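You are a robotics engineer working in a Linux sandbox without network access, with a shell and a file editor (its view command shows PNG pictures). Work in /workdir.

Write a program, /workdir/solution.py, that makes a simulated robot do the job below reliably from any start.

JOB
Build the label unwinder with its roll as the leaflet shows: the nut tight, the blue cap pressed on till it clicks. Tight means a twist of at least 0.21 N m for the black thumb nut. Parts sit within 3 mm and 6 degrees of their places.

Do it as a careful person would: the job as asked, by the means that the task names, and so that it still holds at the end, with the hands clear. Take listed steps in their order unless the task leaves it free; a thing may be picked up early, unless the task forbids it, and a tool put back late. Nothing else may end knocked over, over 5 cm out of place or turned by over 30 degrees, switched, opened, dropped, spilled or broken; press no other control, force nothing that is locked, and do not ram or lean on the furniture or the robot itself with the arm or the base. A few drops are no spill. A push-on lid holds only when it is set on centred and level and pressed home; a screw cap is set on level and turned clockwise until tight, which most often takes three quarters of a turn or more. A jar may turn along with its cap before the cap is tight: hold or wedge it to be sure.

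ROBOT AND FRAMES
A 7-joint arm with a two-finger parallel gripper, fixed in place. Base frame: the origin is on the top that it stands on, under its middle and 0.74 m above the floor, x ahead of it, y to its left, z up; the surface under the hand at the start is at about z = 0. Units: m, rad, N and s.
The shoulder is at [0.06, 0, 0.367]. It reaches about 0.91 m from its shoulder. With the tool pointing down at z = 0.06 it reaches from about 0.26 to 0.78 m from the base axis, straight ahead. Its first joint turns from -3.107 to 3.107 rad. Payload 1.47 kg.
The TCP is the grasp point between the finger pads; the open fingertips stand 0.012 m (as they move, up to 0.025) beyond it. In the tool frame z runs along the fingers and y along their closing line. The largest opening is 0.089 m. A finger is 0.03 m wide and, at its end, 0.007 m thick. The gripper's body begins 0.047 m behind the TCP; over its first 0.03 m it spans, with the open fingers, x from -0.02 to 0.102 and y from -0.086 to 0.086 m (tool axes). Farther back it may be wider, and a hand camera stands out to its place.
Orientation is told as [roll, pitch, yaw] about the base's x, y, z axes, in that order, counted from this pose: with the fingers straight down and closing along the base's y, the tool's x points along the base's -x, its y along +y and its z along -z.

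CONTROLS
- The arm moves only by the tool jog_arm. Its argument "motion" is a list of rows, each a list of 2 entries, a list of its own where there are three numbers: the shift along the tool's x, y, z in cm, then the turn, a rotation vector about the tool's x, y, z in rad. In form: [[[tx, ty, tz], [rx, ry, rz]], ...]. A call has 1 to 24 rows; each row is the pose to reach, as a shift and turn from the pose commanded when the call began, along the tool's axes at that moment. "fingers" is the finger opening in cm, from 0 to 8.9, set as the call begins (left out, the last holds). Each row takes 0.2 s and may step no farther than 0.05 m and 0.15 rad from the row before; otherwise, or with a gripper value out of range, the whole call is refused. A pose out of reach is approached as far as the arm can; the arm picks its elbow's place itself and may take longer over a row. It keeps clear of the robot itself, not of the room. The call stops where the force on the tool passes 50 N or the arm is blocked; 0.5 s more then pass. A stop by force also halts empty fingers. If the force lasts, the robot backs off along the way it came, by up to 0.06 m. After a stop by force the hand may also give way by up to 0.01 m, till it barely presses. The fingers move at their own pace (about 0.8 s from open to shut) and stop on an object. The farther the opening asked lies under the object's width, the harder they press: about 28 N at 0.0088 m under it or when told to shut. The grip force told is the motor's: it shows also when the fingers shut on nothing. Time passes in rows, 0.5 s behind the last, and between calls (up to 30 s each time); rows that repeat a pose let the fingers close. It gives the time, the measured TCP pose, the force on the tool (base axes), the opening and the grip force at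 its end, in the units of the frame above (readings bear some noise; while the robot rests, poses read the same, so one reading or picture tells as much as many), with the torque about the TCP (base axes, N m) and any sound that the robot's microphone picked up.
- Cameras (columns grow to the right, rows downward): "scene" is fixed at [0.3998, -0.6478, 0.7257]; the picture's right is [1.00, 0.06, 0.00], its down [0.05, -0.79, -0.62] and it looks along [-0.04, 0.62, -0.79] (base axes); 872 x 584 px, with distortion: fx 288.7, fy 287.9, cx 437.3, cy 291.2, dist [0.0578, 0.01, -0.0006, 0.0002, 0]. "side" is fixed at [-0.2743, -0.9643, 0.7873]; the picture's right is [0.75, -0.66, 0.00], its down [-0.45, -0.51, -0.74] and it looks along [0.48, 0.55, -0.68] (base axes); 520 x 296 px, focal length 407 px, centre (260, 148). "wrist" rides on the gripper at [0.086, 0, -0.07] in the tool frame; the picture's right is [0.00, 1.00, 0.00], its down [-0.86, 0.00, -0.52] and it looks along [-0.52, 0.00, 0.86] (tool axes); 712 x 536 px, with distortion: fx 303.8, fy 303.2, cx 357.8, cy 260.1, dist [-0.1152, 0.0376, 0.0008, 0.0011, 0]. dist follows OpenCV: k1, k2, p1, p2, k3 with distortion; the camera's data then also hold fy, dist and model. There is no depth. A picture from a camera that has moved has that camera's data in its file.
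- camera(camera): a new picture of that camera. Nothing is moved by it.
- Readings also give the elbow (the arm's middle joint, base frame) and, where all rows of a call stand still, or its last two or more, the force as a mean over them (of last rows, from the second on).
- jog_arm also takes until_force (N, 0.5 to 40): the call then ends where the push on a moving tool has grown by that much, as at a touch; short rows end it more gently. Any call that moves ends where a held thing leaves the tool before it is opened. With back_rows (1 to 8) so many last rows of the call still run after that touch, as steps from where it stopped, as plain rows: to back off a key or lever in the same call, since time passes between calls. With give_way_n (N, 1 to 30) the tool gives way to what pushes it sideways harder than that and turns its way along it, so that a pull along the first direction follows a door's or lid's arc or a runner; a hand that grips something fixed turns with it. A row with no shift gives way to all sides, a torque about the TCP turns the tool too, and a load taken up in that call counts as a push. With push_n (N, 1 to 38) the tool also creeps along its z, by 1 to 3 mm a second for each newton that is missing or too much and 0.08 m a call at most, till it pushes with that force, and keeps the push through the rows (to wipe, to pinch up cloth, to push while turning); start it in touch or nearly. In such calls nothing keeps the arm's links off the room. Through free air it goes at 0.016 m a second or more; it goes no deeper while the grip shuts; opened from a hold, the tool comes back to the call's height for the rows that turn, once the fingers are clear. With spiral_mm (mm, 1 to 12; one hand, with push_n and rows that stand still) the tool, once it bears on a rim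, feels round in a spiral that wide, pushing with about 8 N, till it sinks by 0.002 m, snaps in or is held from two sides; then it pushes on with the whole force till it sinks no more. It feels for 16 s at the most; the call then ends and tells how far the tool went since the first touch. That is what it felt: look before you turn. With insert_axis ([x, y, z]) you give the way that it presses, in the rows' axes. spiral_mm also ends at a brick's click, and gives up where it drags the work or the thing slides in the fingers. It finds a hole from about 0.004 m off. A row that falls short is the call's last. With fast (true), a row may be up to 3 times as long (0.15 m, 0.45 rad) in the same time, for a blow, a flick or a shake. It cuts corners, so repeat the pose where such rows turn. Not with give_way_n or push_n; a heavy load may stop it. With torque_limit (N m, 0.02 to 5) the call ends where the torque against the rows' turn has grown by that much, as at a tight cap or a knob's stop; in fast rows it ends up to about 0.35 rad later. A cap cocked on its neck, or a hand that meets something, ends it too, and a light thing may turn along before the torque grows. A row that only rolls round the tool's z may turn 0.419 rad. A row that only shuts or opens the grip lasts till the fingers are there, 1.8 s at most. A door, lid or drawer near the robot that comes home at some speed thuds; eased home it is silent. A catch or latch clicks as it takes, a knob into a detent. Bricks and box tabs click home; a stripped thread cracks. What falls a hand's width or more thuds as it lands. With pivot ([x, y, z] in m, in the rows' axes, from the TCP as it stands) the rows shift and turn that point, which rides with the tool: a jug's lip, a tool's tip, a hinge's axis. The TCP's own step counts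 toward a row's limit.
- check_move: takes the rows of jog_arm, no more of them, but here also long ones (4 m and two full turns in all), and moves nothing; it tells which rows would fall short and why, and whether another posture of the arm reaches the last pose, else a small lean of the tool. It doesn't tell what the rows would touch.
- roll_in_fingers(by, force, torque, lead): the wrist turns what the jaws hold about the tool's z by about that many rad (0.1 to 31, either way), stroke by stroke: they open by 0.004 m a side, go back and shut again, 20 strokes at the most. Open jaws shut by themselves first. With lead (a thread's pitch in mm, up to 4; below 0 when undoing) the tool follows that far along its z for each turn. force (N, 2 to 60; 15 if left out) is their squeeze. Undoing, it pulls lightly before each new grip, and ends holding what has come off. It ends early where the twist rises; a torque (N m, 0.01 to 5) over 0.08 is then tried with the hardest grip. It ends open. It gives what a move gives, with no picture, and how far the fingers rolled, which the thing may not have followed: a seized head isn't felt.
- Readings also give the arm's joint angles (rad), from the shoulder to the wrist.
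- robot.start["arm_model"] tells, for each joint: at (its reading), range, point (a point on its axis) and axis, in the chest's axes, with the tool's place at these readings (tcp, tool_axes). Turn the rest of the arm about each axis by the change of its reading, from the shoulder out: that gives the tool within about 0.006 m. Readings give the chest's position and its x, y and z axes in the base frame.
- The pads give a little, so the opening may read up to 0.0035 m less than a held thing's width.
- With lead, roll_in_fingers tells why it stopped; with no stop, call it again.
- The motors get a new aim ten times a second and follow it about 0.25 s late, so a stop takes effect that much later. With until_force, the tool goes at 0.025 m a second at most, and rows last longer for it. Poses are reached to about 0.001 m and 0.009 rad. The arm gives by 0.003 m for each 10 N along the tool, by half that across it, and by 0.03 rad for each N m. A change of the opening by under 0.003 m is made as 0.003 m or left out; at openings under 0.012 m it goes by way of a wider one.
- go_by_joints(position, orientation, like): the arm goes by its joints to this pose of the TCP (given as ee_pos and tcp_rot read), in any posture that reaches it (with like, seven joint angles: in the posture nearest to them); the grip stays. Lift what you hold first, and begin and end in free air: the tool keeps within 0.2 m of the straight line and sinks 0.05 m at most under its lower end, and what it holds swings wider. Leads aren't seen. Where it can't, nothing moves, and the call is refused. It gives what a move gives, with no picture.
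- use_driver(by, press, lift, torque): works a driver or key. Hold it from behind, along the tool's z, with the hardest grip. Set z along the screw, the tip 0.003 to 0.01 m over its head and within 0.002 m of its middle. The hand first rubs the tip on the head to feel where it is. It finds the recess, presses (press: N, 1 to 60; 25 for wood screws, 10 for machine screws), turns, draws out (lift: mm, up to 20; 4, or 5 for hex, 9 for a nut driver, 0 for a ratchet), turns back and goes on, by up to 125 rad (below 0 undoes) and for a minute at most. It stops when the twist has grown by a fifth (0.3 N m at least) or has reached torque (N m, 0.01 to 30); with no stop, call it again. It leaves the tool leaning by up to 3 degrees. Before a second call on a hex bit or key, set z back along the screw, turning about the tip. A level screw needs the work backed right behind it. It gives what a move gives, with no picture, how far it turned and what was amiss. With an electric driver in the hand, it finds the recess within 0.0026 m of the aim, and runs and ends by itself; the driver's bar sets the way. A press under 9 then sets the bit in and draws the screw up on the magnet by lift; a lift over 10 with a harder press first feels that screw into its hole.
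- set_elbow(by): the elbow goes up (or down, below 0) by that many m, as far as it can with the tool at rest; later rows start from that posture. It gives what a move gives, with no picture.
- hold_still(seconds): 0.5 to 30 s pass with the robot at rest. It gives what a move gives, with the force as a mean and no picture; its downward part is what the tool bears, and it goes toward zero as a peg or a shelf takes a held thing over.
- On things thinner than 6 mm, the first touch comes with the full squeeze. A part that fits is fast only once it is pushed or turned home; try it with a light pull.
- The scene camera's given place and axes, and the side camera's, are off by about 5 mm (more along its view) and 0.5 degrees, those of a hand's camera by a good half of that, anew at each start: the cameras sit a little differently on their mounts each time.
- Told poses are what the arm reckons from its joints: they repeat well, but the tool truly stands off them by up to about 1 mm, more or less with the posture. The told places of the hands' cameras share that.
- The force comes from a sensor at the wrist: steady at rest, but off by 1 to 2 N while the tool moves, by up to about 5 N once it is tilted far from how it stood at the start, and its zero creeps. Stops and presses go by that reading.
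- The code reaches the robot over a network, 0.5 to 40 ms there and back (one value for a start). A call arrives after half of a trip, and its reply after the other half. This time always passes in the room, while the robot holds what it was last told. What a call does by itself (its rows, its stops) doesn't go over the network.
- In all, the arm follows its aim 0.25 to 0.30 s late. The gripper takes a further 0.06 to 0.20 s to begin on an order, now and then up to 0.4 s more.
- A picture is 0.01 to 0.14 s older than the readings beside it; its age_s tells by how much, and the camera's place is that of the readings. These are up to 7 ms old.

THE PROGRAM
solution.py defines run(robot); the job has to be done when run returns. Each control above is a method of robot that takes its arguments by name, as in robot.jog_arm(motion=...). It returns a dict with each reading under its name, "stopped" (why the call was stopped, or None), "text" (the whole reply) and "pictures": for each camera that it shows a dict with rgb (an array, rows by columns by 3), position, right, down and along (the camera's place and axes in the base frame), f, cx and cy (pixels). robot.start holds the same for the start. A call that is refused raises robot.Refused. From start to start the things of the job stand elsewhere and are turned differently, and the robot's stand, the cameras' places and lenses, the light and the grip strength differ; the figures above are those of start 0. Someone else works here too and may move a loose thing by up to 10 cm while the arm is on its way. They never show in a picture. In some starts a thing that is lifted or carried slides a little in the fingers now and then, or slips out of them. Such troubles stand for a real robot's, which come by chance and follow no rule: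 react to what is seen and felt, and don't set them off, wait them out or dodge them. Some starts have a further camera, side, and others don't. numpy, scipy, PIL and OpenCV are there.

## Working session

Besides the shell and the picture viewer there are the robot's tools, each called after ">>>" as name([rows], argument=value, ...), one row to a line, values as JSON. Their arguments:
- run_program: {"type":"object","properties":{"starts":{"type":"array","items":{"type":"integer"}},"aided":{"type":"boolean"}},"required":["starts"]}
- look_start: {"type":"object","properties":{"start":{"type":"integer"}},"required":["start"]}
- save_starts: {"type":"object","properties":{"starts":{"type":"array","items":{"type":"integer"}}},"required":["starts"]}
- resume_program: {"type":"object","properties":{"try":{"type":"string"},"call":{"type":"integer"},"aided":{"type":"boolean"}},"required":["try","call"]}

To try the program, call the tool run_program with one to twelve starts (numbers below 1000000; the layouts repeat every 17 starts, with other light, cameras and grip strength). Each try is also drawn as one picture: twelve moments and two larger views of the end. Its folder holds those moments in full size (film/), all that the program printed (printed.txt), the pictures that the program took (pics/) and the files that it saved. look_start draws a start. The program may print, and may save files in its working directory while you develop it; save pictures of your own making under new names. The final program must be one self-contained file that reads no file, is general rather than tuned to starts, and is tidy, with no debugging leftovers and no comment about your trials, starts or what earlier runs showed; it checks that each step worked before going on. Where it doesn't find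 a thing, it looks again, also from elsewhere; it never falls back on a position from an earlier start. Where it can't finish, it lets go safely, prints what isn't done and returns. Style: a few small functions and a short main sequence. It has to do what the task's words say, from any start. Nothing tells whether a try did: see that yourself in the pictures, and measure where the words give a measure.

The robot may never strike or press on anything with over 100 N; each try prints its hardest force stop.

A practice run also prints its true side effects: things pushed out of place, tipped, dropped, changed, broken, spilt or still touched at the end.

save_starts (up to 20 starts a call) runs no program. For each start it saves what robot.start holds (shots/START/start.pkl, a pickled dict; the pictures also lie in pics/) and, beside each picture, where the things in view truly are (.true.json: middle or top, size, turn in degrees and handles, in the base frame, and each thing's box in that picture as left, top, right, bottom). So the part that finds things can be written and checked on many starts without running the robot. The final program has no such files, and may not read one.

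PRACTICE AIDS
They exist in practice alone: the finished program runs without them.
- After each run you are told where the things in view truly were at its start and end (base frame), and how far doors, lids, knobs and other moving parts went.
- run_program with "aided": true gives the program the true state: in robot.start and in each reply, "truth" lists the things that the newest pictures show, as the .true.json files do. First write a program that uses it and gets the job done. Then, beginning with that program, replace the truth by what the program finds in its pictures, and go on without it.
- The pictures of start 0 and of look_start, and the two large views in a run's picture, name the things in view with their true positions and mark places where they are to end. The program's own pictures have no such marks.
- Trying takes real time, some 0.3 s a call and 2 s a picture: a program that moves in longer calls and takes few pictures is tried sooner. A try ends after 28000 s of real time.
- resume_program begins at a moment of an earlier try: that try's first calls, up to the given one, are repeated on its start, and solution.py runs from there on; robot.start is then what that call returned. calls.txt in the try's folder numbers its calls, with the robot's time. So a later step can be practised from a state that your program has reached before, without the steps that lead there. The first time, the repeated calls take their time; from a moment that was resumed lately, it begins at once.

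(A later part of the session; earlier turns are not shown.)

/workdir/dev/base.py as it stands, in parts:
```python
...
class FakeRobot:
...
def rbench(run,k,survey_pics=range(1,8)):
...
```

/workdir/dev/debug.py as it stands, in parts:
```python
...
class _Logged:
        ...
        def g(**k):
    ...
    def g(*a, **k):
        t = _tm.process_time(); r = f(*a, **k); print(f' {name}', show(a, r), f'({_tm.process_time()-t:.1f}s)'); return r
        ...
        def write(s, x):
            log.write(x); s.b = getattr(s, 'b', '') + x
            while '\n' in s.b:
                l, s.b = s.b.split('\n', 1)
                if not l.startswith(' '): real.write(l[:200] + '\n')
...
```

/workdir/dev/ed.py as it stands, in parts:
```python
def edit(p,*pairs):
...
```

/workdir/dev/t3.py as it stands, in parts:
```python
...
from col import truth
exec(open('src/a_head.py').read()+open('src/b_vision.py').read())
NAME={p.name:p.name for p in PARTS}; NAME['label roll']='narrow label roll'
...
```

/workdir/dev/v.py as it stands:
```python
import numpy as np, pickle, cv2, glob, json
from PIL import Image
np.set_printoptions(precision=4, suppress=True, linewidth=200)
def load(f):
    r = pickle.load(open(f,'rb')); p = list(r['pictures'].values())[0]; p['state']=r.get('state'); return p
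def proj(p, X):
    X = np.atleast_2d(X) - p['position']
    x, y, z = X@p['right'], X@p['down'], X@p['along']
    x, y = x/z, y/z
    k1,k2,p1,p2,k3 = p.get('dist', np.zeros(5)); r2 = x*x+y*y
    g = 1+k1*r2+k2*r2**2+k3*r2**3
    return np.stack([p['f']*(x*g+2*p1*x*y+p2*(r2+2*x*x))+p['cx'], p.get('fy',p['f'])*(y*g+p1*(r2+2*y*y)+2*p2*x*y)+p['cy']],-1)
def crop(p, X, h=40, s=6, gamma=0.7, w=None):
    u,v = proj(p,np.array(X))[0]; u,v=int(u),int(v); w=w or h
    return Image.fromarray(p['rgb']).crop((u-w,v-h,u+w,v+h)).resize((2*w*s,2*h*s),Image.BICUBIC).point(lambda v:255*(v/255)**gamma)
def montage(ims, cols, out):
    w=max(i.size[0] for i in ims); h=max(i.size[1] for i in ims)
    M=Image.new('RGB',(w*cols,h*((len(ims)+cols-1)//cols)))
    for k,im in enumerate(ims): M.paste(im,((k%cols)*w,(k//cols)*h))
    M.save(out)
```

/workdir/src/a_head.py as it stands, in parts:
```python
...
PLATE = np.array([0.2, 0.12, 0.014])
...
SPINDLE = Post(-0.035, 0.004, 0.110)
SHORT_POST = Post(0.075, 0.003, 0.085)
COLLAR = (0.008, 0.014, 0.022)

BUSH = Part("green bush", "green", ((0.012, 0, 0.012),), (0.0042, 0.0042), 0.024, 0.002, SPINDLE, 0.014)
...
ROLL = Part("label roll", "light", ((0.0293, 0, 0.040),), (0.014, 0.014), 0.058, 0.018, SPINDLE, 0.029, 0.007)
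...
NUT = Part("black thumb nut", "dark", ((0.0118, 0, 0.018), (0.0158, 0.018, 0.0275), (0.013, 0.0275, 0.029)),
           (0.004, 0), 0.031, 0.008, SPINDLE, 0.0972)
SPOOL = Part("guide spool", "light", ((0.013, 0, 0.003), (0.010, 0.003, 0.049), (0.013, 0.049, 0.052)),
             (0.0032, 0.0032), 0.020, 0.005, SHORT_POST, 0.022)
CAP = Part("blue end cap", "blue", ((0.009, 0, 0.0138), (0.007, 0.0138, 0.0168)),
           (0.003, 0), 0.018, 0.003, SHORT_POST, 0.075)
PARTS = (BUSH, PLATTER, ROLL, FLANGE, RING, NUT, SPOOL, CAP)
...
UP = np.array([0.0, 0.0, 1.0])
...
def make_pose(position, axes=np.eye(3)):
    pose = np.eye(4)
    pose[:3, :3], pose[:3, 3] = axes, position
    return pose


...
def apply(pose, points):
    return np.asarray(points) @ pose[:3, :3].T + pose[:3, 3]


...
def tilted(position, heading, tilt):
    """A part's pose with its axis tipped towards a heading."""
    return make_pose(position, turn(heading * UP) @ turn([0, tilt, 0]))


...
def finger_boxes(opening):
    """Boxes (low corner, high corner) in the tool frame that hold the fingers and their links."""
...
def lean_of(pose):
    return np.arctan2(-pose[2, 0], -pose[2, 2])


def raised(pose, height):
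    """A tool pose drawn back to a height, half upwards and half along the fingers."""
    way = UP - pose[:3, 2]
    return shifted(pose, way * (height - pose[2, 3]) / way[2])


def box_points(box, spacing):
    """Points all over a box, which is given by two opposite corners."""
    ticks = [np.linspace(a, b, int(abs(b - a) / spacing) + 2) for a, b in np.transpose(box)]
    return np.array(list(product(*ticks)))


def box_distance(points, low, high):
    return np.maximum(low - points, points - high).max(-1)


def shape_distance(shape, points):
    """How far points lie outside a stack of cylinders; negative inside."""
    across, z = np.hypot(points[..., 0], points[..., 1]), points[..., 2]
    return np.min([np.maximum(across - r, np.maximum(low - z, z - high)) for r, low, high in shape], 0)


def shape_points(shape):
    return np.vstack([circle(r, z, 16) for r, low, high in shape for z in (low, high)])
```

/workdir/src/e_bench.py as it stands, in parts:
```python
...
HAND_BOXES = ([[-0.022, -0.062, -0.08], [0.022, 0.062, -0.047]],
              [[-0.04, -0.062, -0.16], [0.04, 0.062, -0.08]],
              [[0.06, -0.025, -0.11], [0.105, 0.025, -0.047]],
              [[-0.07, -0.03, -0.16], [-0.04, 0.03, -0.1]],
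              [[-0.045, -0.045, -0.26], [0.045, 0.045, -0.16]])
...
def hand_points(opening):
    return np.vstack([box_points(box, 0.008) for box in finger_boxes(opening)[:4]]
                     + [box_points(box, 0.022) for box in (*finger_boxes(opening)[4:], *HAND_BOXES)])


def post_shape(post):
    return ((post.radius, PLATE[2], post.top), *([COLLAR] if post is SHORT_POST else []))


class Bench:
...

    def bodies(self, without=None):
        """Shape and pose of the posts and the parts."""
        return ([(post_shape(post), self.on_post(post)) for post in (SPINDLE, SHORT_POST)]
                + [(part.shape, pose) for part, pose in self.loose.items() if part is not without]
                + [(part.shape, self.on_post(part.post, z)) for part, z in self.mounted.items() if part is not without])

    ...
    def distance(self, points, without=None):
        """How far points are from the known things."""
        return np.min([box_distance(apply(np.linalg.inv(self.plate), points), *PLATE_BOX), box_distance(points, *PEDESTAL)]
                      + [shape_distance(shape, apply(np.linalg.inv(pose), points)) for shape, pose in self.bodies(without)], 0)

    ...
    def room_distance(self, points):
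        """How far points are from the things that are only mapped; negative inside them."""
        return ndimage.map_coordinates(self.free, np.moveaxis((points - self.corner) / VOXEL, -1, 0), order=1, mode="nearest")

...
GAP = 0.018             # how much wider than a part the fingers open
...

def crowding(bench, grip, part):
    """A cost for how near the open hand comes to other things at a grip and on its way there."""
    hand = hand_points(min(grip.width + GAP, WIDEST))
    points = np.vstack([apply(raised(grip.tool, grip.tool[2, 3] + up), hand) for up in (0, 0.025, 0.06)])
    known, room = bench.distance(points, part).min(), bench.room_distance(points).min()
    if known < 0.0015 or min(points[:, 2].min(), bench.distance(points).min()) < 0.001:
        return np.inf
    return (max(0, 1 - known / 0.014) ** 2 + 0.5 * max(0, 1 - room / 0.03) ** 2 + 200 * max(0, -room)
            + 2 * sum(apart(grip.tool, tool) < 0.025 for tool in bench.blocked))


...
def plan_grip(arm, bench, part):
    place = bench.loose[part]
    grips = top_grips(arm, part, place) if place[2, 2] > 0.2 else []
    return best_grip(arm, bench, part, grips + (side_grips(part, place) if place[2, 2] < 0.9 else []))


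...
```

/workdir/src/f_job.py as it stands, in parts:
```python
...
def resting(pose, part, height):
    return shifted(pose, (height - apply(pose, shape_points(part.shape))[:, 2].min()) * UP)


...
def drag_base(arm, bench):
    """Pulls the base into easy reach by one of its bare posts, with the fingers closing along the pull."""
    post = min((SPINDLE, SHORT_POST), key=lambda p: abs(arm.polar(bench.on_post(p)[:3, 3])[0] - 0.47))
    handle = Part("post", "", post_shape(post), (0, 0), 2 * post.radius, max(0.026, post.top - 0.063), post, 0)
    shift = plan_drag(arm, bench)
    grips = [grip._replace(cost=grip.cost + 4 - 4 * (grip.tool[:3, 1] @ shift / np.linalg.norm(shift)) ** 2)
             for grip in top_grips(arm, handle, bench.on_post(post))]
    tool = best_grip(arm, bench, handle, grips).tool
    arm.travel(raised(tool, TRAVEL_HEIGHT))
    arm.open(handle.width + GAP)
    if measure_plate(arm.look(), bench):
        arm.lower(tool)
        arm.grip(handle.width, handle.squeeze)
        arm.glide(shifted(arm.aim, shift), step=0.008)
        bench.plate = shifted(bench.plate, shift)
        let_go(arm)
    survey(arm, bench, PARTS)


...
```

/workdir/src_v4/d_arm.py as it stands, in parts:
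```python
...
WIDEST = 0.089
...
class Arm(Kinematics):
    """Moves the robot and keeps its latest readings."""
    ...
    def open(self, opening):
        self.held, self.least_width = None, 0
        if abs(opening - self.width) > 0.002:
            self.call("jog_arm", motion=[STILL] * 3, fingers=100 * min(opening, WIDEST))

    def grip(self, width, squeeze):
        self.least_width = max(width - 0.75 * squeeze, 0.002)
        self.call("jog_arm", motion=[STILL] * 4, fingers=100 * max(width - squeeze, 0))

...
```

```bash
cd /workdir && grep -n "" runs/024_start60/log.txt | grep -v "fit_outline" | sed -n '28,140p' | cut -c1-260
```

```text
39:  #17 pic 8 wrist
40: spot_standing green bush 0.84 [ 0.393 -0.362  0.   ] (0.0s)
45:  #18 jog_a {'motion': 4} t=28.9 p=[0.3938, -0.3634, 0.1246] r=[0.004, -0.002, 2.014] F=[0.2, -0.1, -0.1] Tz=0.0 w=0.0416 g=0.1 q=[0.  0.3]  
46:  #19 jog_a {'motion': 12, 'until_force': 8} t=31.9 p=[0.3932, -0.3633, 0.0671] r=[0.004, 0.0, 2.014] F=[0.3, -0.3, 0.1] Tz=0.0 w=0.0416 g=0.0 q=[0.  0.3]  
47:  #20 pic 9 wrist
48: spot_standing green bush 0.86 [ 0.395 -0.364  0.   ] (0.0s)
53:  #21 jog_a {'motion': 9, 'until_force': 8} t=34.3 p=[0.3939, -0.3636, 0.0271] r=[0.004, 0.0, 2.014] F=[0.1, -0.1, 0.4] Tz=0.0 w=0.0416 g=0.1 q=[-0.   0.3]  
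54:  #22 jog_a {'motion': 4, 'fingers': 1.4000000000000001} t=36.3 p=[0.3939, -0.3636, 0.0271] r=[0.004, 0.0, 2.014] F=[0.2, 0.0, 0.4] Tz=0.0 w=0.024 g=26.2 q=[-0.   0.3]  
55:  #23 jog_a {'motion': 2, 'until_force': 7} t=37.4 p=[0.3936, -0.363, 0.0391] r=[0.004, 0.0, 2.014] F=[0.0, -0.4, -0.2] Tz=0.0 w=0.024 g=26.7 q=[-0.   0.3]  
56:  #24 jog_a {'motion': 7} t=39.4 p=[0.3934, -0.3631, 0.2] r=[0.004, 0.0, 2.014] F=[-0.1, -0.2, -0.5] Tz=0.0 w=0.024 g=26.3 q=[-0.   0.3]  
57:  #25 go_by {} t=41.8 p=[0.2745, -0.4235, 0.2001] r=[0.007, 0.003, -3.126] F=[0.4, -0.4, 0.1] Tz=0.0 w=0.0136 g=0.0 q=[-0.  -1.1] the held thing left the tool; the commanded pose is now the measured one ['heard: thud', 'stopped: the held thing left the tool
58:Trouble with the green bush: the fingers hold nothing.
59:  #26 jog_a {'motion': 3, 'fingers': 3.1599999999999997} t=43.3 p=[0.2751, -0.4227, 0.2] r=[0.007, 0.003, -3.124] F=[0.1, 0.2, 0.1] Tz=0.0 w=0.0317 g=0.0 q=[-0.  -1.1]  
60:  #27 jog_a {'motion': 3, 'fingers': 8.9} t=45.1 p=[0.2751, -0.4227, 0.1999] r=[0.007, 0.003, -3.124] F=[0.1, 0.2, 0.0] Tz=0.0 w=0.0889 g=0.0 q=[-0.  -1.1]  
61:  #28 go_by {} t=46.7 p=[0.3125, -0.3754, 0.2002] r=[-0.002, -0.004, -2.239] F=[0.4, -0.3, 0.2] Tz=-0.01 w=0.0889 g=0.0 q=[ 0.1 -1.9]  
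62:  #29 pic 10 wrist
63:  #30 go_by {} t=49.7 p=[0.3028, -0.4767, 0.1998] r=[0.003, 0.0, 2.044] F=[0.1, -0.1, 0.0] Tz=0.01 w=0.0889 g=0.0 q=[0. 0.]  
64:  #31 pic 11 wrist
65:  #32 go_by {} t=52.6 p=[0.2151, -0.4246, 0.1997] r=[-0.004, 0.0, 0.04] F=[0.2, -0.1, 0.0] Tz=0.0 w=0.0889 g=0.0 q=[-0.1  1.9]  
66:  #33 pic 12 wrist
87: find_on_post green bush None (0.8s)
88: spot_standing green bush 0.74 [ 0.281 -0.417  0.014] (0.0s)
89: spot_lying green bush 0.83 [ 0.281 -0.414  0.014] (0.0s)
90: spot_standing green bush 0.75 [ 0.283 -0.418  0.014] (0.0s)
91: spot_lying green bush 0.83 [ 0.283 -0.415  0.014] (0.0s)
127: measure_anyhow green bush [ 281.  -417.9   14.2] tilt 0.0 yaw 0.0 Q=0.84 truth [] mid [ 0.281  -0.4179  0.0202] (1.6s)
128:  #34 go_by {} t=57.5 p=[0.2816, -0.4182, 0.1995] r=[0.0, 0.002, 1.459] F=[0.1, -0.3, 0.1] Tz=0.0 w=0.0889 g=0.0 q=[0.  0.6]  
129:  #35 jog_a {'motion': 3, 'fingers': 4.199999999999999} t=59.3 p=[0.2811, -0.4183, 0.1997] r=[0.0, 0.002, 1.457] F=[0.1, -0.2, -0.1] Tz=-0.01 w=0.0416 g=0.1 q=[0.  0.6]  
130:  #36 pic 13 wrist
133:  #37 jog_a {'motion': 4} t=60.8 p=[0.2812, -0.4178, 0.1252] r=[0.0, 0.002, 1.457] F=[0.3, -0.4, 0.2] Tz=-0.01 w=0.0416 g=0.1 q=[-0.   0.6]  
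134:  #38 jog_a {'motion': 9, 'until_force': 8} t=63.1 p=[0.2813, -0.4174, 0.0805] r=[0.0, 0.002, 1.457] F=[0.3, -0.2, 0.0] Tz=0.0 w=0.0416 g=0.1 q=[-0.   0.6]  
135:  #39 pic 14 wrist
138:  #40 jog_a {'motion': 9, 'until_force': 8} t=65.1 p=[0.282, -0.4179, 0.0626] r=[0.0, 0.004, 1.457] F=[0.2, -0.3, -0.1] Tz=0.0 w=0.0416 g=0.1 q=[-0.   0.6] stopped in row 7: the force on the tool changed by as much as was asked; the commanded pos 
139:Trouble with the green bush: the hand did not get where it should (stopped).
140:  #41 jog_a {'motion': 3, 'fingers': 5.96} t=66.7 p=[0.282, -0.4179, 0.0626] r=[0.0, 0.002, 1.457] F=[0.1, -0.5, -0.1] Tz=0.0 w=0.0596 g=0.0 q=[-0.   0.6]  
141:  #42 jog_a {'motion': 6} t=68.4 p=[0.2812, -0.4177, 0.2005] r=[-0.002, 0.004, 1.457] F=[0.3, -0.5, -0.1] Tz=-0.01 w=0.0596 g=0.2 q=[-0.1  0.6]  
142:  #43 jog_a {'motion': 3, 'fingers': 8.9} t=70.0 p=[0.2813, -0.4178, 0.2005] r=[-0.002, 0.004, 1.457] F=[0.3, -0.3, -0.2] Tz=0.0 w=0.0889 g=0.0 q=[-0.1  0.6]  
143:  #44 go_by {} t=72.2 p=[0.2217, -0.4212, 0.1999] r=[0.0, 0.002, 0.059] F=[0.1, -0.2, -0.1] Tz=-0.01 w=0.0889 g=0.1 q=[-0.1  1.9]  
144:  #45 pic 15 wrist
145:  #46 go_by {} t=75.1 p=[0.3095, -0.471, 0.1993] r=[0.0, -0.002, 2.059] F=[0.2, -0.2, -0.2] Tz=0.0 w=0.0889 g=0.0 q=[0. 0.]  
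146:  #47 pic 16 wrist
147:  #48 go_by {} t=78.0 p=[0.3178, -0.3697, 0.1995] r=[0.0, -0.002, -2.223] F=[0.3, -0.3, -0.2] Tz=0.01 w=0.0889 g=0.1 q=[ 0.1 -1.9]  
148:  #49 pic 17 wrist
169: find_on_post green bush None (0.6s)
170: spot_standing green bush 0.78 [ 0.281 -0.418  0.014] (0.0s)
171: spot_lying green bush 0.85 [ 0.281 -0.415  0.014] (0.0s)
172: spot_standing green bush 0.71 [ 0.283 -0.416  0.014] (0.0s)
173: spot_lying green bush 0.80 [ 0.283 -0.416  0.014] (0.0s)
209: measure_anyhow green bush [ 281.  -417.8   14.2] tilt 0.0 yaw 0.0 Q=0.85 truth [] mid [ 0.281  -0.4178  0.0202] (1.4s)
210:  #50 go_by {} t=82.7 p=[0.2813, -0.418, 0.1999] r=[-0.002, -0.002, 2.656] F=[0.4, 0.2, -0.3] Tz=0.0 w=0.0889 g=0.1 q=[-0.  -0.6]  
211:  #51 jog_a {'motion': 3, 'fingers': 4.199999999999999} t=84.5 p=[0.2813, -0.418, 0.1999] r=[-0.001, -0.002, 2.658] F=[0.4, 0.0, -0.3] Tz=0.0 w=0.0425 g=0.1 q=[-0.  -0.6]  
212:  #52 pic 18 wrist
215:  #53 jog_a {'motion': 4} t=85.9 p=[0.2806, -0.4177, 0.1251] r=[-0.001, -0.002, 2.658] F=[0.2, 0.1, 0.2] Tz=-0.01 w=0.0425 g=0.1 q=[-0.  -0.6]  
216:  #54 jog_a {'motion': 9, 'until_force': 8} t=88.3 p=[0.2809, -0.4174, 0.0806] r=[-0.001, -0.003, 2.658] F=[0.3, 0.1, -0.2] Tz=0.0 w=0.0425 g=0.0 q=[-0.  -0.6]  
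217:  #55 pic 19 wrist
220:  #56 jog_a {'motion': 9, 'until_force': 8} t=90.1 p=[0.2813, -0.4182, 0.0628] r=[0.004, 0.0, 2.656] F=[0.5, -0.4, 0.4] Tz=0.0 w=0.0425 g=0.0 q=[-0.  -0.6] stopped in row 7: the force on the tool passed its limit at 50 N (the readings are from af 
221:Trouble with the green bush: the hand did not get where it should (stopped).
222:  #57 jog_a {'motion': 3, 'fingers': 6.05} t=91.7 p=[0.2813, -0.4182, 0.0628] r=[0.004, 0.0, 2.656] F=[0.3, -0.4, -0.2] Tz=0.0 w=0.0605 g=0.1 q=[-0.  -0.6]  
223:  #58 jog_a {'motion': 6} t=93.6 p=[0.2811, -0.4184, 0.2001] r=[0.003, 0.0, 2.658] F=[0.2, -0.1, -0.1] Tz=-0.01 w=0.0605 g=0.1 q=[-0.1 -0.6]  
224:  #59 jog_a {'motion': 3, 'fingers': 8.9} t=95.2 p=[0.281, -0.4184, 0.1999] r=[0.003, 0.0, 2.657] F=[0.2, 0.0, -0.1] Tz=0.0 w=0.0889 g=0.1 q=[-0.1 -0.6]  
225:  #60 go_by {} t=97.4 p=[0.3174, -0.3708, 0.1998] r=[-0.002, -0.004, -2.227] F=[0.4, -0.5, -0.5] Tz=0.0 w=0.0889 g=0.1 q=[ 0.1 -1.9]  
226:  #61 pic 20 wrist
227:  #62 go_by {} t=100.3 p=[0.3089, -0.4714, 0.2003] r=[-0.001, -0.004, 2.059] F=[0.3, 0.0, -0.2] Tz=0.0 w=0.0889 g=0.1 q=[-0. -0.]  
228:  #63 pic 21 wrist
229:  #64 go_by {} t=103.2 p=[0.2205, -0.4215, 0.2002] r=[0.0, 0.002, 0.052] F=[0.2, -0.2, -0.3] Tz=0.0 w=0.0889 g=0.0 q=[-0.1  1.9]  
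230:  #65 pic 22 wrist
251: find_on_post green bush None (0.7s)
252: spot_standing green bush 0.76 [ 0.281 -0.418  0.014] (0.0s)
253: spot_lying green bush 0.84 [ 0.281 -0.415  0.014] (0.0s)
254: spot_standing green bush 0.74 [ 0.283 -0.416  0.014] (0.0s)
255: spot_lying green bush 0.80 [ 0.283 -0.416  0.014] (0.0s)
291: measure_anyhow green bush [ 280.9 -417.6   14. ] tilt 0.0 yaw 0.0 Q=0.82 truth [] mid [ 0.2809 -0.4176  0.02  ] (1.4s)
292:  #66 go_by {} t=107.1 p=[0.2813, -0.4178, 0.2001] r=[0.003, 0.002, 0.859] F=[0.5, 0.0, -0.1] Tz=0.0 w=0.0889 g=0.1 q=[-0.   1.2]  
293:  #67 jog_a {'motion': 3, 'fingers': 4.199999999999999} t=108.9 p=[0.2812, -0.4178, 0.2001] r=[0.002, 0.002, 0.857] F=[0.4, 0.1, 0.0] Tz=0.0 w=0.042 g=0.1 q=[-0.   1.2]  
294:  #68 pic 23 wrist
297:  #69 jog_a {'motion': 4} t=110.4 p=[0.2816, -0.4173, 0.1244] r=[0.003, 0.002, 0.857] F=[-0.2, 0.1, -0.3] Tz=0.0 w=0.042 g=0.0 q=[-0.   1.2]  
298:  #70 jog_a {'motion': 9, 'until_force': 8} t=112.7 p=[0.2818, -0.4169, 0.081] r=[0.003, 0.002, 0.857] F=[0.2, -0.4, 0.0] Tz=0.0 w=0.042 g=0.2 q=[0.  1.2]  
299:  #71 pic 24 wrist
302:  #72 jog_a {'motion': 9, 'until_force': 8} t=114.7 p=[0.2823, -0.4182, 0.0627] r=[0.002, 0.005, 0.857] F=[0.3, 0.7, 0.7] Tz=-0.01 w=0.042 g=0.0 q=[0.  1.2] stopped in row 7: the force on the tool changed by as much as was asked; the commanded pos 
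303:Trouble with the green bush: the hand did not get where it should (stopped).
304:  #73 jog_a {'motion': 3, 'fingers': 6.0} t=116.3 p=[0.2825, -0.4175, 0.0626] r=[0.0, 0.005, 0.857] F=[0.3, 0.0, 0.2] Tz=0.0 w=0.0601 g=0.2 q=[0.  1.2]  
305:  #74 jog_a {'motion': 6} t=118.1 p=[0.2816, -0.4171, 0.2002] r=[0.0, 0.005, 0.857] F=[0.4, -0.2, -0.1] Tz=0.0 w=0.0601 g=0.1 q=[-0.   1.2]  
306:  #75 jog_a {'motion': 3, 'fingers': 8.9} t=119.6 p=[0.2817, -0.4172, 0.1997] r=[0.002, -0.004, 0.857] F=[0.3, -0.1, -0.1] Tz=0.0 w=0.0889 g=0.1 q=[-0.   1.2]  
307:  #76 go_by {} t=121.2 p=[0.2221, -0.4208, 0.1995] r=[-0.004, 0.002, 0.059] F=[0.1, 0.2, -0.3] Tz=0.01 w=0.0889 g=0.0 q=[-0.   1.9]  
308:  #77 pic 25 wrist
309:  #78 go_by {} t=124.1 p=[0.3103, -0.4704, 0.2004] r=[0.002, 0.0, 2.063] F=[0.3, -0.1, -0.4] Tz=0.0 w=0.0889 g=0.0 q=[0. 0.]  
310:  #79 pic 26 wrist
311:  #80 go_by {} t=127.0 p=[0.3181, -0.3697, 0.2001] r=[0.0, -0.002, -2.223] F=[0.5, -0.1, -0.2] Tz=0.0 w=0.0889 g=0.0 q=[-0.  -1.9]  
312:  #81 pic 27 wrist
333: find_on_post green bush None (0.6s)
334: spot_standing green bush 0.75 [ 0.282 -0.417  0.014] (0.0s)
335: spot_lying green bush 0.83 [ 0.282 -0.414  0.014] (0.0s)
336: spot_standing green bush 0.77 [ 0.281 -0.418  0.014] (0.0s)
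337: spot_lying green bush 0.84 [ 0.281 -0.415  0.014] (0.0s)
373: measure_anyhow green bush [ 280.9 -417.9   14.3] tilt 0.0 yaw 0.0 Q=0.84 truth [] mid [ 0.2809 -0.4179  0.0203] (1.5s)
374:  #82 go_by {} t=131.0 p=[0.2806, -0.4179, 0.1999] r=[-0.001, -0.003, -3.025] F=[0.6, 0.0, 0.3] Tz=0.0 w=0.0889 g=0.1 q=[-0.  -1.2]  
375:  #83 jog_a {'motion': 3, 'fingers': 4.199999999999999} t=132.8 p=[0.2807, -0.4178, 0.1998] r=[-0.001, -0.003, -3.025] F=[0.9, -0.2, 0.1] Tz=0.0 w=0.0416 g=0.1 q=[-0.  -1.2]  
376:  #84 pic 28 wrist
379:  #85 jog_a {'motion': 4} t=134.2 p=[0.2808, -0.4177, 0.1249] r=[-0.001, -0.003, -3.025] F=[0.4, 0.0, -0.2] Tz=0.0 w=0.0416 g=0.1 q=[-0.  -1.2]  
380:  #86 jog_a {'motion': 9, 'until_force': 8} t=136.6 p=[0.2809, -0.4179, 0.0814] r=[-0.001, -0.003, -3.025] F=[0.0, -0.1, 0.2] Tz=0.0 w=0.0416 g=0.0 q=[-0.  -1.2]  
381:  #87 pic 29 wrist
384:  #88 jog_a {'motion': 9, 'until_force': 8} t=138.5 p=[0.2807, -0.4177, 0.0627] r=[0.002, -0.004, -3.025] F=[0.5, -0.2, 0.0] Tz=0.01 w=0.0416 g=0.1 q=[-0.  -1.2] stopped in row 7: the force on the tool changed by as much as was asked; the commanded pos 
385:Trouble with the green bush: the hand did not get where it should (stopped).
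386:  #89 jog_a {'motion': 3, 'fingers': 5.96} t=140.1 p=[0.2807, -0.4177, 0.0627] r=[0.0, -0.004, -3.025] F=[0.5, -0.1, 0.1] Tz=0.0 w=0.0596 g=0.0 q=[-0.  -1.2]  
387:  #90 jog_a {'motion': 6} t=141.9 p=[0.2806, -0.4175, 0.1997] r=[0.002, -0.004, -3.025] F=[0.4, -0.2, -0.1] Tz=-0.01 w=0.0596 g=0.1 q=[-0.  -1.2]  
388:  #91 jog_a {'motion': 3, 'fingers': 8.9} t=143.4 p=[0.2806, -0.4176, 0.1998] r=[0.002, -0.004, -3.025] F=[0.5, -0.3, 0.0] Tz=-0.01 w=0.0889 g=0.1 q=[-0.  -1.2]  
389:  #92 go_by {} t=145.0 p=[0.3173, -0.3692, 0.1993] r=[0.0, -0.003, -2.222] F=[0.5, 0.1, -0.2] Tz=0.0 w=0.0889 g=0.1 q=[ 0.1 -1.9]  
390:  #93 pic 30 wrist
391:  #94 go_by {} t=147.9 p=[0.3087, -0.4706, 0.1996] r=[0.005, -0.002, 2.054] F=[0.9, 0.1, -0.5] Tz=0.0 w=0.0889 g=0.1 q=[0. 0.]  
392:  #95 pic 31 wrist
393:  #96 go_by {} t=150.8 p=[0.221, -0.4211, 0.2003] r=[-0.002, 0.0, 0.057] F=[0.4, 0.0, 0.1] Tz=0.0 w=0.0889 g=0.1 q=[-0.   1.9]  
394:  #97 pic 32 wrist
415: find_on_post green bush None (0.7s)
```

```bash
cd /workdir && for r in 024_start57 024_start61; do n=$(grep -B40 "does not go on" runs/$r/log.txt | grep "^  #" | tail -1 | sed -E 's/^  #([0-9]+).*/\1/'); echo == $r $n; W=260 ./lg $r $((n-13)) $((n+12)) | grep -v "spot_"; done
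```

```text
== 024_start57 122
 #109 {m: 3,until_force: 7} t=173.6 p=[0.453,-0.5202,0.0385] r=[-0.002,0.002,0.119] F=[-0.1,0.0,-0.2] w=0.028 g=16.0 
 #110 {m: 7} t=175.8 p=[0.4535,-0.5202,0.2] r=[-0.004,0.002,0.119] F=[0.0,0.2,-0.1] w=0.028 g=16.0 
 #111 go_by {} t=178.2 p=[0.3388,-0.4541,0.2004] r=[-0.002,0.003,0.77] F=[-0.2,0.1,-0.2] w=0.028 g=16.0 
 #112 go_by {} t=179.9 p=[0.2217,-0.3873,0.1997] r=[0.002,0.002,1.37] F=[-0.2,0.0,-0.1] w=0.028 g=15.8 
 #113 {m: 1} t=180.7 p=[0.2222,-0.3883,0.1791] r=[0.002,0.002,1.37] F=[-0.1,0.2,0.0] w=0.028 g=15.6 
 #114 {m: 5,until_force: 8} t=182.2 p=[0.2223,-0.3885,0.1594] r=[0.0,0.003,1.37] F=[0.1,0.0,-0.1] w=0.028 g=15.5 
 #115 pic 26 wrist
 fit red brake ring [ 223.3 -386.7 131.9] tilt 0.1 yaw 71.7 d=[ 0.8 0.8 -0.2] q=0.91 
 fit base [ 188.6 -378.5 0. ] yaw 166.0 d=[ 0.3 -0.1 0. ] q=0.80 
 #116 {m: 1} t=183.2 p=[0.2217,-0.3893,0.1492] r=[0.0,0.002,1.37] F=[-0.1,0.2,-0.2] w=0.028 g=16.2 
 #117 {m: 12,until_force: 6} t=186.2 p=[0.2217,-0.3897,0.1364] r=[0.0,0.003,1.37] F=[-0.1,0.2,0.1] w=0.028 g=16.2 stopped in row 12: the force on the tool changed by as much as was asked; the commanded po 
 #118 {m: 9,until_force: 9} t=187.5 p=[0.2218,-0.3891,0.1355] r=[0.002,0.003,1.37] F=[-0.1,0.1,0.0] w=0.0276 g=15.2 stopped in row 4: the force on the tool changed by as much as was asked; the commanded pos 
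 #119 {m: 3,push_n: 5,spiral_mm: 4} t=190.3 p=[0.2218,-0.3881,0.1278] r=[0.0,0.005,1.37] F=[0.1,-0.2,0.4] w=0.0293 g=18.9 stopped in row 3: it sank and bears again,or is held from two sides; the commanded pose i [the tool went since the first touch: [0.0002,0.
 #120 {m: 6,until_force: 9} t=191.5 p=[0.2218,-0.3881,0.1275] r=[0.0,0.005,1.37] F=[-0.2,0.3,0.2] w=0.0293 g=18.9 stopped in row 3: the force on the tool changed by as much as was asked; the commanded pos 
 #121 {m: 3,push_n: 5,spiral_mm: 2} t=196.5 p=[0.2221,-0.3877,0.1266] r=[0.0,0.018,1.361] F=[-0.3,0.0,0.4] w=0.0293 g=19.1 stopped in row 3: it sank and bears again,or is held from two sides; the commanded pose i [the tool went since the first touch: [0.0001,0
 #122 {m: 5,until_force: 9} t=197.7 p=[0.222,-0.3876,0.1264] r=[0.0,0.018,1.363] F=[0.0,0.4,0.4] w=0.0293 g=18.5 stopped in row 3: the force on the tool changed by as much as was asked; the commanded pos 
Trouble with the red brake ring: it does not go on to its post.
 #123 {m: 2,until_force: 7} t=198.8 p=[0.2221,-0.387,0.1276] r=[0.0,0.014,1.363] F=[0.0,2.6,2.7] w=0.0293 g=18.8 stopped in row 2: the force on the tool changed by as much as was asked; the commanded pos 
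 #124 {m: 24,until_force: 4} t=199.8 p=[0.2221,-0.3868,0.1272] r=[0.0,0.016,1.363] F=[0.1,0.6,-0.1] w=0.0293 g=18.7 stopped in row 3: the force on the tool changed by as much as was asked; the commanded pos 
 #125 {m: 3,fingers: 4.7299} t=201.6 p=[0.2221,-0.3868,0.1272] r=[0.0,0.016,1.363] F=[-0.1,0.0,0.0] w=0.0472 g=0.0 
 #126 {m: 3} t=202.8 p=[0.2221,-0.3866,0.1999] r=[0.0,0.018,1.363] F=[-0.2,0.2,-0.1] w=0.0476 g=0.1 
 #127 {m: 3,fingers: 8.9} t=204.6 p=[0.222,-0.3869,0.1999] r=[0.0,0.018,1.363] F=[-0.3,0.1,0.0] w=0.0888 g=0.0 
 #128 go_by {} t=206.8 p=[0.1617,-0.3853,0.1997] r=[0.0,-0.001,-0.035] F=[-0.1,0.1,0.1] w=0.0888 g=0.1 
 #129 pic 27 wrist
 #130 go_by {} t=209.9 p=[0.2456,-0.4433,0.1997] r=[0.002,0.002,1.967] F=[-0.2,0.1,0.0] w=0.0888 g=0.1 
 #131 pic 28 wrist
 #132 go_by {} t=213.0 p=[0.2629,-0.3431,0.1996] r=[0.0,-0.004,-2.319] F=[0.1,0.3,0.0] w=0.0888 g=0.2 
 #133 pic 29 wrist
 fit red brake ring [ 222.7 -386. 88.6] yaw 166.0 d=[0.1 1. 0.9] q=0.78 
 find_on_post red brake ring 0.9 
 #134 go_by {} t=216.0 p=[0.2433,-0.4913,0.2002] r=[0.0,-0.003,2.861] F=[-0.1,0.1,0.1] w=0.0888 g=0.0 
== 024_start61 126
 #113 {m: 7} t=185.3 p=[0.3002,-0.6212,0.199] r=[-0.002,0.0,1.935] F=[-0.1,0.0,0.1] w=0.0281 g=14.5 
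 #114 {m: 1} t=186.1 p=[0.2983,-0.6153,0.1996] r=[-0.002,0.002,1.935] F=[0.1,0.0,-0.1] w=0.0281 g=14.5 
 #115 go_by {} t=187.8 p=[0.2939,-0.4567,0.2005] r=[0.0,0.002,2.644] F=[0.0,0.1,0.0] w=0.0281 g=14.7 
 #116 go_by {} t=189.2 p=[0.2905,-0.299,0.2] r=[-0.003,-0.002,-2.859] F=[-0.1,0.0,0.2] w=0.0281 g=14.5 
 #117 {m: 1} t=190.0 p=[0.2897,-0.2982,0.1789] r=[-0.005,0.0,-2.862] F=[-0.1,-0.2,-0.1] w=0.0281 g=14.7 
 #118 {m: 5,until_force: 8} t=191.6 p=[0.2903,-0.2987,0.1595] r=[-0.003,0.002,-2.862] F=[0.2,-0.3,0.4] w=0.0281 g=15.1 
 #119 pic 26 wrist
 fit red brake ring [ 289. -298.7 131.6] tilt 0.1 yaw 85.2 d=[-0.6 0.2 -0.5] q=0.95 
 fit base [ 299.3 -332.4 0. ] yaw -73.7 d=[0.2 0.3 0. ] q=0.84 
 #120 {m: 1} t=192.6 p=[0.2906,-0.2981,0.1498] r=[-0.003,0.002,-2.862] F=[-0.3,0.3,0.5] w=0.0281 g=14.0 
 #121 {m: 12,until_force: 6} t=195.3 p=[0.2912,-0.2992,0.1366] r=[-0.003,0.002,-2.862] F=[0.1,-0.3,0.7] w=0.0281 g=14.3 stopped in row 11: the force on the tool changed by as much as was asked; the commanded po 
 #122 {m: 9,until_force: 9} t=196.5 p=[0.2908,-0.2988,0.1365] r=[-0.003,0.002,-2.862] F=[-0.2,-0.1,0.0] w=0.0276 g=13.7 stopped in row 3: the force on the tool changed by as much as was asked; the commanded pos 
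 #123 {m: 3,push_n: 5,spiral_mm: 4} t=203.1 p=[0.29,-0.2989,0.1265] r=[-0.005,0.014,-2.854] F=[0.4,0.2,0.7] w=0.0291 g=17.6 stopped in row 3: it sank and bears again,or is held from two sides; the commanded pose i [the tool went since the first touch: [-0.0005
 #124 {m: 5,until_force: 9} t=204.2 p=[0.2899,-0.2988,0.1263] r=[-0.005,0.014,-2.854] F=[0.1,-0.1,0.6] w=0.0291 g=17.1 stopped in row 3: the force on the tool changed by as much as was asked; the commanded pos 
 #125 {m: 3,push_n: 5,spiral_mm: 2} t=210.6 p=[0.2897,-0.2985,0.1257] r=[0.002,0.025,-2.847] F=[0.4,-0.2,0.9] w=0.0291 g=17.5 stopped in row 3: it sank and bears again,or is held from two sides; the commanded pose i [the tool went since the first touch: [-0.00
 #126 {m: 5,until_force: 9} t=211.8 p=[0.2897,-0.2986,0.1256] r=[0.002,0.025,-2.847] F=[-0.2,-0.2,0.6] w=0.0291 g=17.6 stopped in row 3: the force on the tool changed by as much as was asked; the commanded pos 
Trouble with the red brake ring: it does not go on to its post.
 #127 {m: 2,until_force: 7} t=212.7 p=[0.2897,-0.2985,0.1267] r=[0.0,0.023,-2.845] F=[-0.7,1.3,2.9] w=0.0291 g=17.4 stopped in row 2: the force on the tool changed by as much as was asked; the commanded pos 
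 #128 {m: 24,until_force: 4} t=213.7 p=[0.2896,-0.2985,0.1264] r=[0.002,0.023,-2.847] F=[-0.2,0.1,0.0] w=0.0291 g=17.4 stopped in row 2: the force on the tool changed by as much as was asked; the commanded pos 
 #129 {m: 3,fingers: 4.71} t=215.3 p=[0.2896,-0.2984,0.1263] r=[0.002,0.023,-2.847] F=[0.0,0.1,0.3] w=0.0476 g=0.0 
 #130 {m: 3} t=216.5 p=[0.2883,-0.2985,0.2004] r=[0.002,0.023,-2.845] F=[-0.4,0.0,-0.1] w=0.0476 g=0.0 
 #131 {m: 3,fingers: 8.9} t=218.2 p=[0.2882,-0.2988,0.2006] r=[0.002,0.023,-2.847] F=[-0.3,-0.3,-0.3] w=0.0884 g=0.0 
 #132 go_by {} t=219.7 p=[0.3161,-0.246,0.2001] r=[0.003,0.0,-2.058] F=[0.0,0.2,-0.2] w=0.0884 g=0.2 
 #133 pic 27 wrist
 #134 go_by {} t=222.6 p=[0.3244,-0.3465,0.2] r=[-0.004,-0.004,2.224] F=[-0.4,0.4,0.2] w=0.0884 g=0.0 
 #135 pic 28 wrist
 #136 go_by {} t=225.5 p=[0.2291,-0.3116,0.1999] r=[0.0,0.0,0.222] F=[0.1,-0.1,-0.1] w=0.0884 g=0.1 
 #137 pic 29 wrist
 fit red brake ring [ 289.2 -298.2 88.2] yaw -73.7 d=[-0.3 0.6 0.5] q=0.87 
 find_on_post red brake ring 0.5 
 #138 go_by {} t=228.7 p=[0.136,-0.459,0.1999] r=[0.0,-0.002,1.735] F=[0.0,0.0,0.1] w=0.0884 g=0.1 
```

```bash
cd /workdir && python3 - <<'E'
exec(open('dev/ed.py').read())
edit('src/e_bench.py',
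 ('''def post_shape(post):''','''def hand_distance(points, opening):
    """How far points in the tool frame are from the hand."""
    return np.min([box_distance(points, np.min(box, 0), np.max(box, 0)) for box in (*finger_boxes(opening), *HAND_BOXES)], 0)


def post_shape(post):'''),
 (('def crowding(','    if known < 0.0015'),'''def crowding(bench, grip, part):
    """A cost for how near the open hand comes to other things at a grip and on its way there."""
    opening = min(grip.width + GAP, WIDEST)
    way = [raised(grip.tool, grip.tool[2, 3] + up) for up in (0, 0.025, 0.06)]
    points = np.vstack([apply(tool, hand_points(opening)) for tool in way])
    posts = np.vstack([apply(np.linalg.inv(tool), bench.post_points()) for tool in way])
    known = min(bench.distance(points, part).min(), hand_distance(posts, opening).min() - SPINDLE.radius)
    room = bench.room_distance(points).min()
'''),
 ('''    def bodies(self''','''    def post_points(self):
        """Points along the posts, which are thin enough to slip between the hand's points."""
        return apply(self.plate, [[post.offset, 0, z] for post in POSTS for z in np.arange(post.top, PLATE[2], -0.005)])

    def bodies(self'''))
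edit('src/a_head.py',('COLLAR = ','POSTS = (SPINDLE, SHORT_POST)\nCOLLAR = '))
import re
for f in ('src/e_bench.py','src/f_job.py'):
    s=open(f).read().replace('(SPINDLE, SHORT_POST)','POSTS'); open(f,'w').write(s)
E
./mk; grep -n "POSTS" src/*.py | cut -c1-150; sed -n 30,80p dev/base.py
```

```text
1472 solution.py
src/a_head.py:66:POSTS = (SPINDLE, SHORT_POST)
src/e_bench.py:45:        return apply(self.plate, [[post.offset, 0, z] for post in POSTS for z in np.arange(post.top, PLATE[2], -0.005)])
src/e_bench.py:49:        return ([(post_shape(post), self.on_post(post)) for post in POSTS]
src/e_bench.py:59:        shapes = {post: list(post_shape(post)[0 if with_posts else 1:]) for post in POSTS}
src/e_bench.py:236:    return max(abs(arm.polar(apply(plate, [post.offset, 0, 0]))[0] - 0.47) - 0.23 for post in POSTS)
src/f_job.py:424:    post = min(POSTS, key=lambda p: abs(arm.polar(bench.on_post(p)[:3, 3])[0] - 0.47))
    b.plate=max((pl,pl@make_pose([0,0,0],turn(np.pi*UP))),key=lambda pose:sum(post_contrast(v,pose) for v in vs))
    spot_parts(b,Floor(vs,b.plate[:2,3],0.62),PARTS); return vs,b
def mapim(b,s=4):
    solid=b.free<0; H=(solid*np.arange(1,solid.shape[2]+1)).max(2)/solid.shape[2]
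    im=cv2.applyColorMap((H*255).astype(np.uint8),cv2.COLORMAP_TURBO)[...,::-1].copy(); im[H==0]=255
    im=cv2.resize(im,None,fx=s,fy=s,interpolation=cv2.INTER_NEAREST)
    px=lambda p:tuple(int(x) for x in (((p[:2]-b.corner[:2])/VOXEL+.5)*s)[::-1])
    for p,P in b.loose.items(): cv2.circle(im,px(P[:3,3]),int(p.radius/VOXEL*s),(0,0,0),1)
    cv2.polylines(im,[np.array([px(apply(b.plate,[x*.1,y*.06,0])) for x,y in ((1,1),(1,-1),(-1,-1),(-1,1))])],True,(0,0,0))
    cv2.circle(im,px(np.array([.06,0])),8,(255,0,255),2)
    return Image.fromarray(im)
def rdir(run): return f'runs/{run}' if os.path.isdir(f'runs/{run}') else sorted(glob.glob(f'runs/{run}*'))[0]
class FakeRobot:
    def __init__(s,n): s.start=pickle.load(open(f'shots/{n}/start.pkl','rb'))
def rbench(run,k,survey_pics=range(1,8)):
    L=pickle.load(open(f'{rdir(run)}/look{k:03d}.pkl','rb')); N={p.name:p for p in PARTS}
    vs=[rview(run,i) for i in survey_pics]; b=Bench(); b.plate=L['plate']
    floor=Floor(vs,b.plate[:2,3],0.62)
    for part in sorted(PARTS,key=lambda p:-p.radius):
        sc,pl=spot_standing(floor,part,b.taken(floor)); b.loose[part]=make_pose(pl)
    b.map_room(vs); b.loose={N[n]:v for n,v in L['loose'].items()}; b.mounted={N[n]:v for n,v in L['mounted'].items()}
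    return b,L,[rview(run,i) for i in L['pics']]
```

```bash
cd /workdir && cat > dev/sweep.py <<'E'
exec(open('dev/base.py').read())
run,k,start=sys.argv[1],int(sys.argv[2]),int(sys.argv[3])
b,L,_=rbench(run,k); arm=Arm(FakeRobot(start%17)); loose=dict(b.loose)
rng=np.random.default_rng(0)
for i,part in enumerate(PARTS):
    b.mounted={p:p.seat for p in PARTS[:i]}
    for lying in ((0,1) if part in (BUSH,NUT,SPOOL,CAP,ROLL) else (0,)):
        n=bad=lean=0; fails=[]; t0=time.time()
        while n<14:
            b.loose={p:v for p,v in loose.items() if p in PARTS[i+1:]}
            post=POSTS[rng.integers(2)] if part.post is SHORT_POST else SPINDLE
            r=rng.uniform(0,0.075); a=rng.uniform(0,6.3); xy=np.array([post.offset+r*np.cos(a),r*np.sin(a),0])
            if abs(xy[1])>0.055 or abs(xy[0])>0.095: continue
            P=resting(tilted(apply(b.plate,xy),rng.uniform(0,6.3),lying*np.pi/2)@make_pose(-part.height/2*UP),part,0.014)
            pts=apply(P,np.vstack([shape_points(part.shape),box_points([[-.6*part.radius]*2+[0],[.6*part.radius]*2+[part.height]],0.003)]))
            if min(shape_distance(s,apply(np.linalg.inv(p),pts)).min() for s,p in b.bodies())<0: continue
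            if shape_distance(part.shape,apply(np.linalg.inv(P),b.post_points())).min()<0.004: continue
            n+=1; b.loose[part]=P
            try: g=plan_grip(arm,b,part); lean+=abs(lean_of(g.tool))>0.1
            except Trouble: bad+=1; fails.append((round(r*1000),'S' if post is SPINDLE else 's'))
        print(part.name,'lying' if lying else 'standing','bad',bad,'leaning',lean,'of',n,fails,round((time.time()-t0)/n,1),flush=True)
E
timeout 570 python3 dev/sweep.py 024_start60 12 60
```

```text
green bush standing bad 0 leaning 3 of 14 [] 0.2
green bush lying bad 0 leaning 10 of 14 [] 0.4
grey platter standing bad 0 leaning 0 of 14 [] 0.1
label roll standing bad 0 leaning 0 of 14 [] 0.1
label roll lying bad 0 leaning 11 of 14 [] 0.7
orange flange standing bad 0 leaning 0 of 14 [] 1.4
red brake ring standing bad 10 leaning 0 of 14 [(48, 'S'), (27, 'S'), (43, 'S'), (41, 'S'), (47, 'S'), (47, 'S'), (43, 'S'), (27, 'S'), (40, 'S'), (42, 'S')] 0.2
black thumb nut standing bad 0 leaning 2 of 14 [] 0.1
black thumb nut lying bad 0 leaning 5 of 14 [] 0.7
guide spool standing bad 2 leaning 2 of 14 [(59, 'S'), (56, 'S')] 0.1
guide spool lying bad 0 leaning 9 of 14 [] 0.5
blue end cap standing bad 1 leaning 3 of 14 [(20, 's')] 0.1
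blue end cap lying bad 1 leaning 5 of 14 [(49, 's')] 0.2
```

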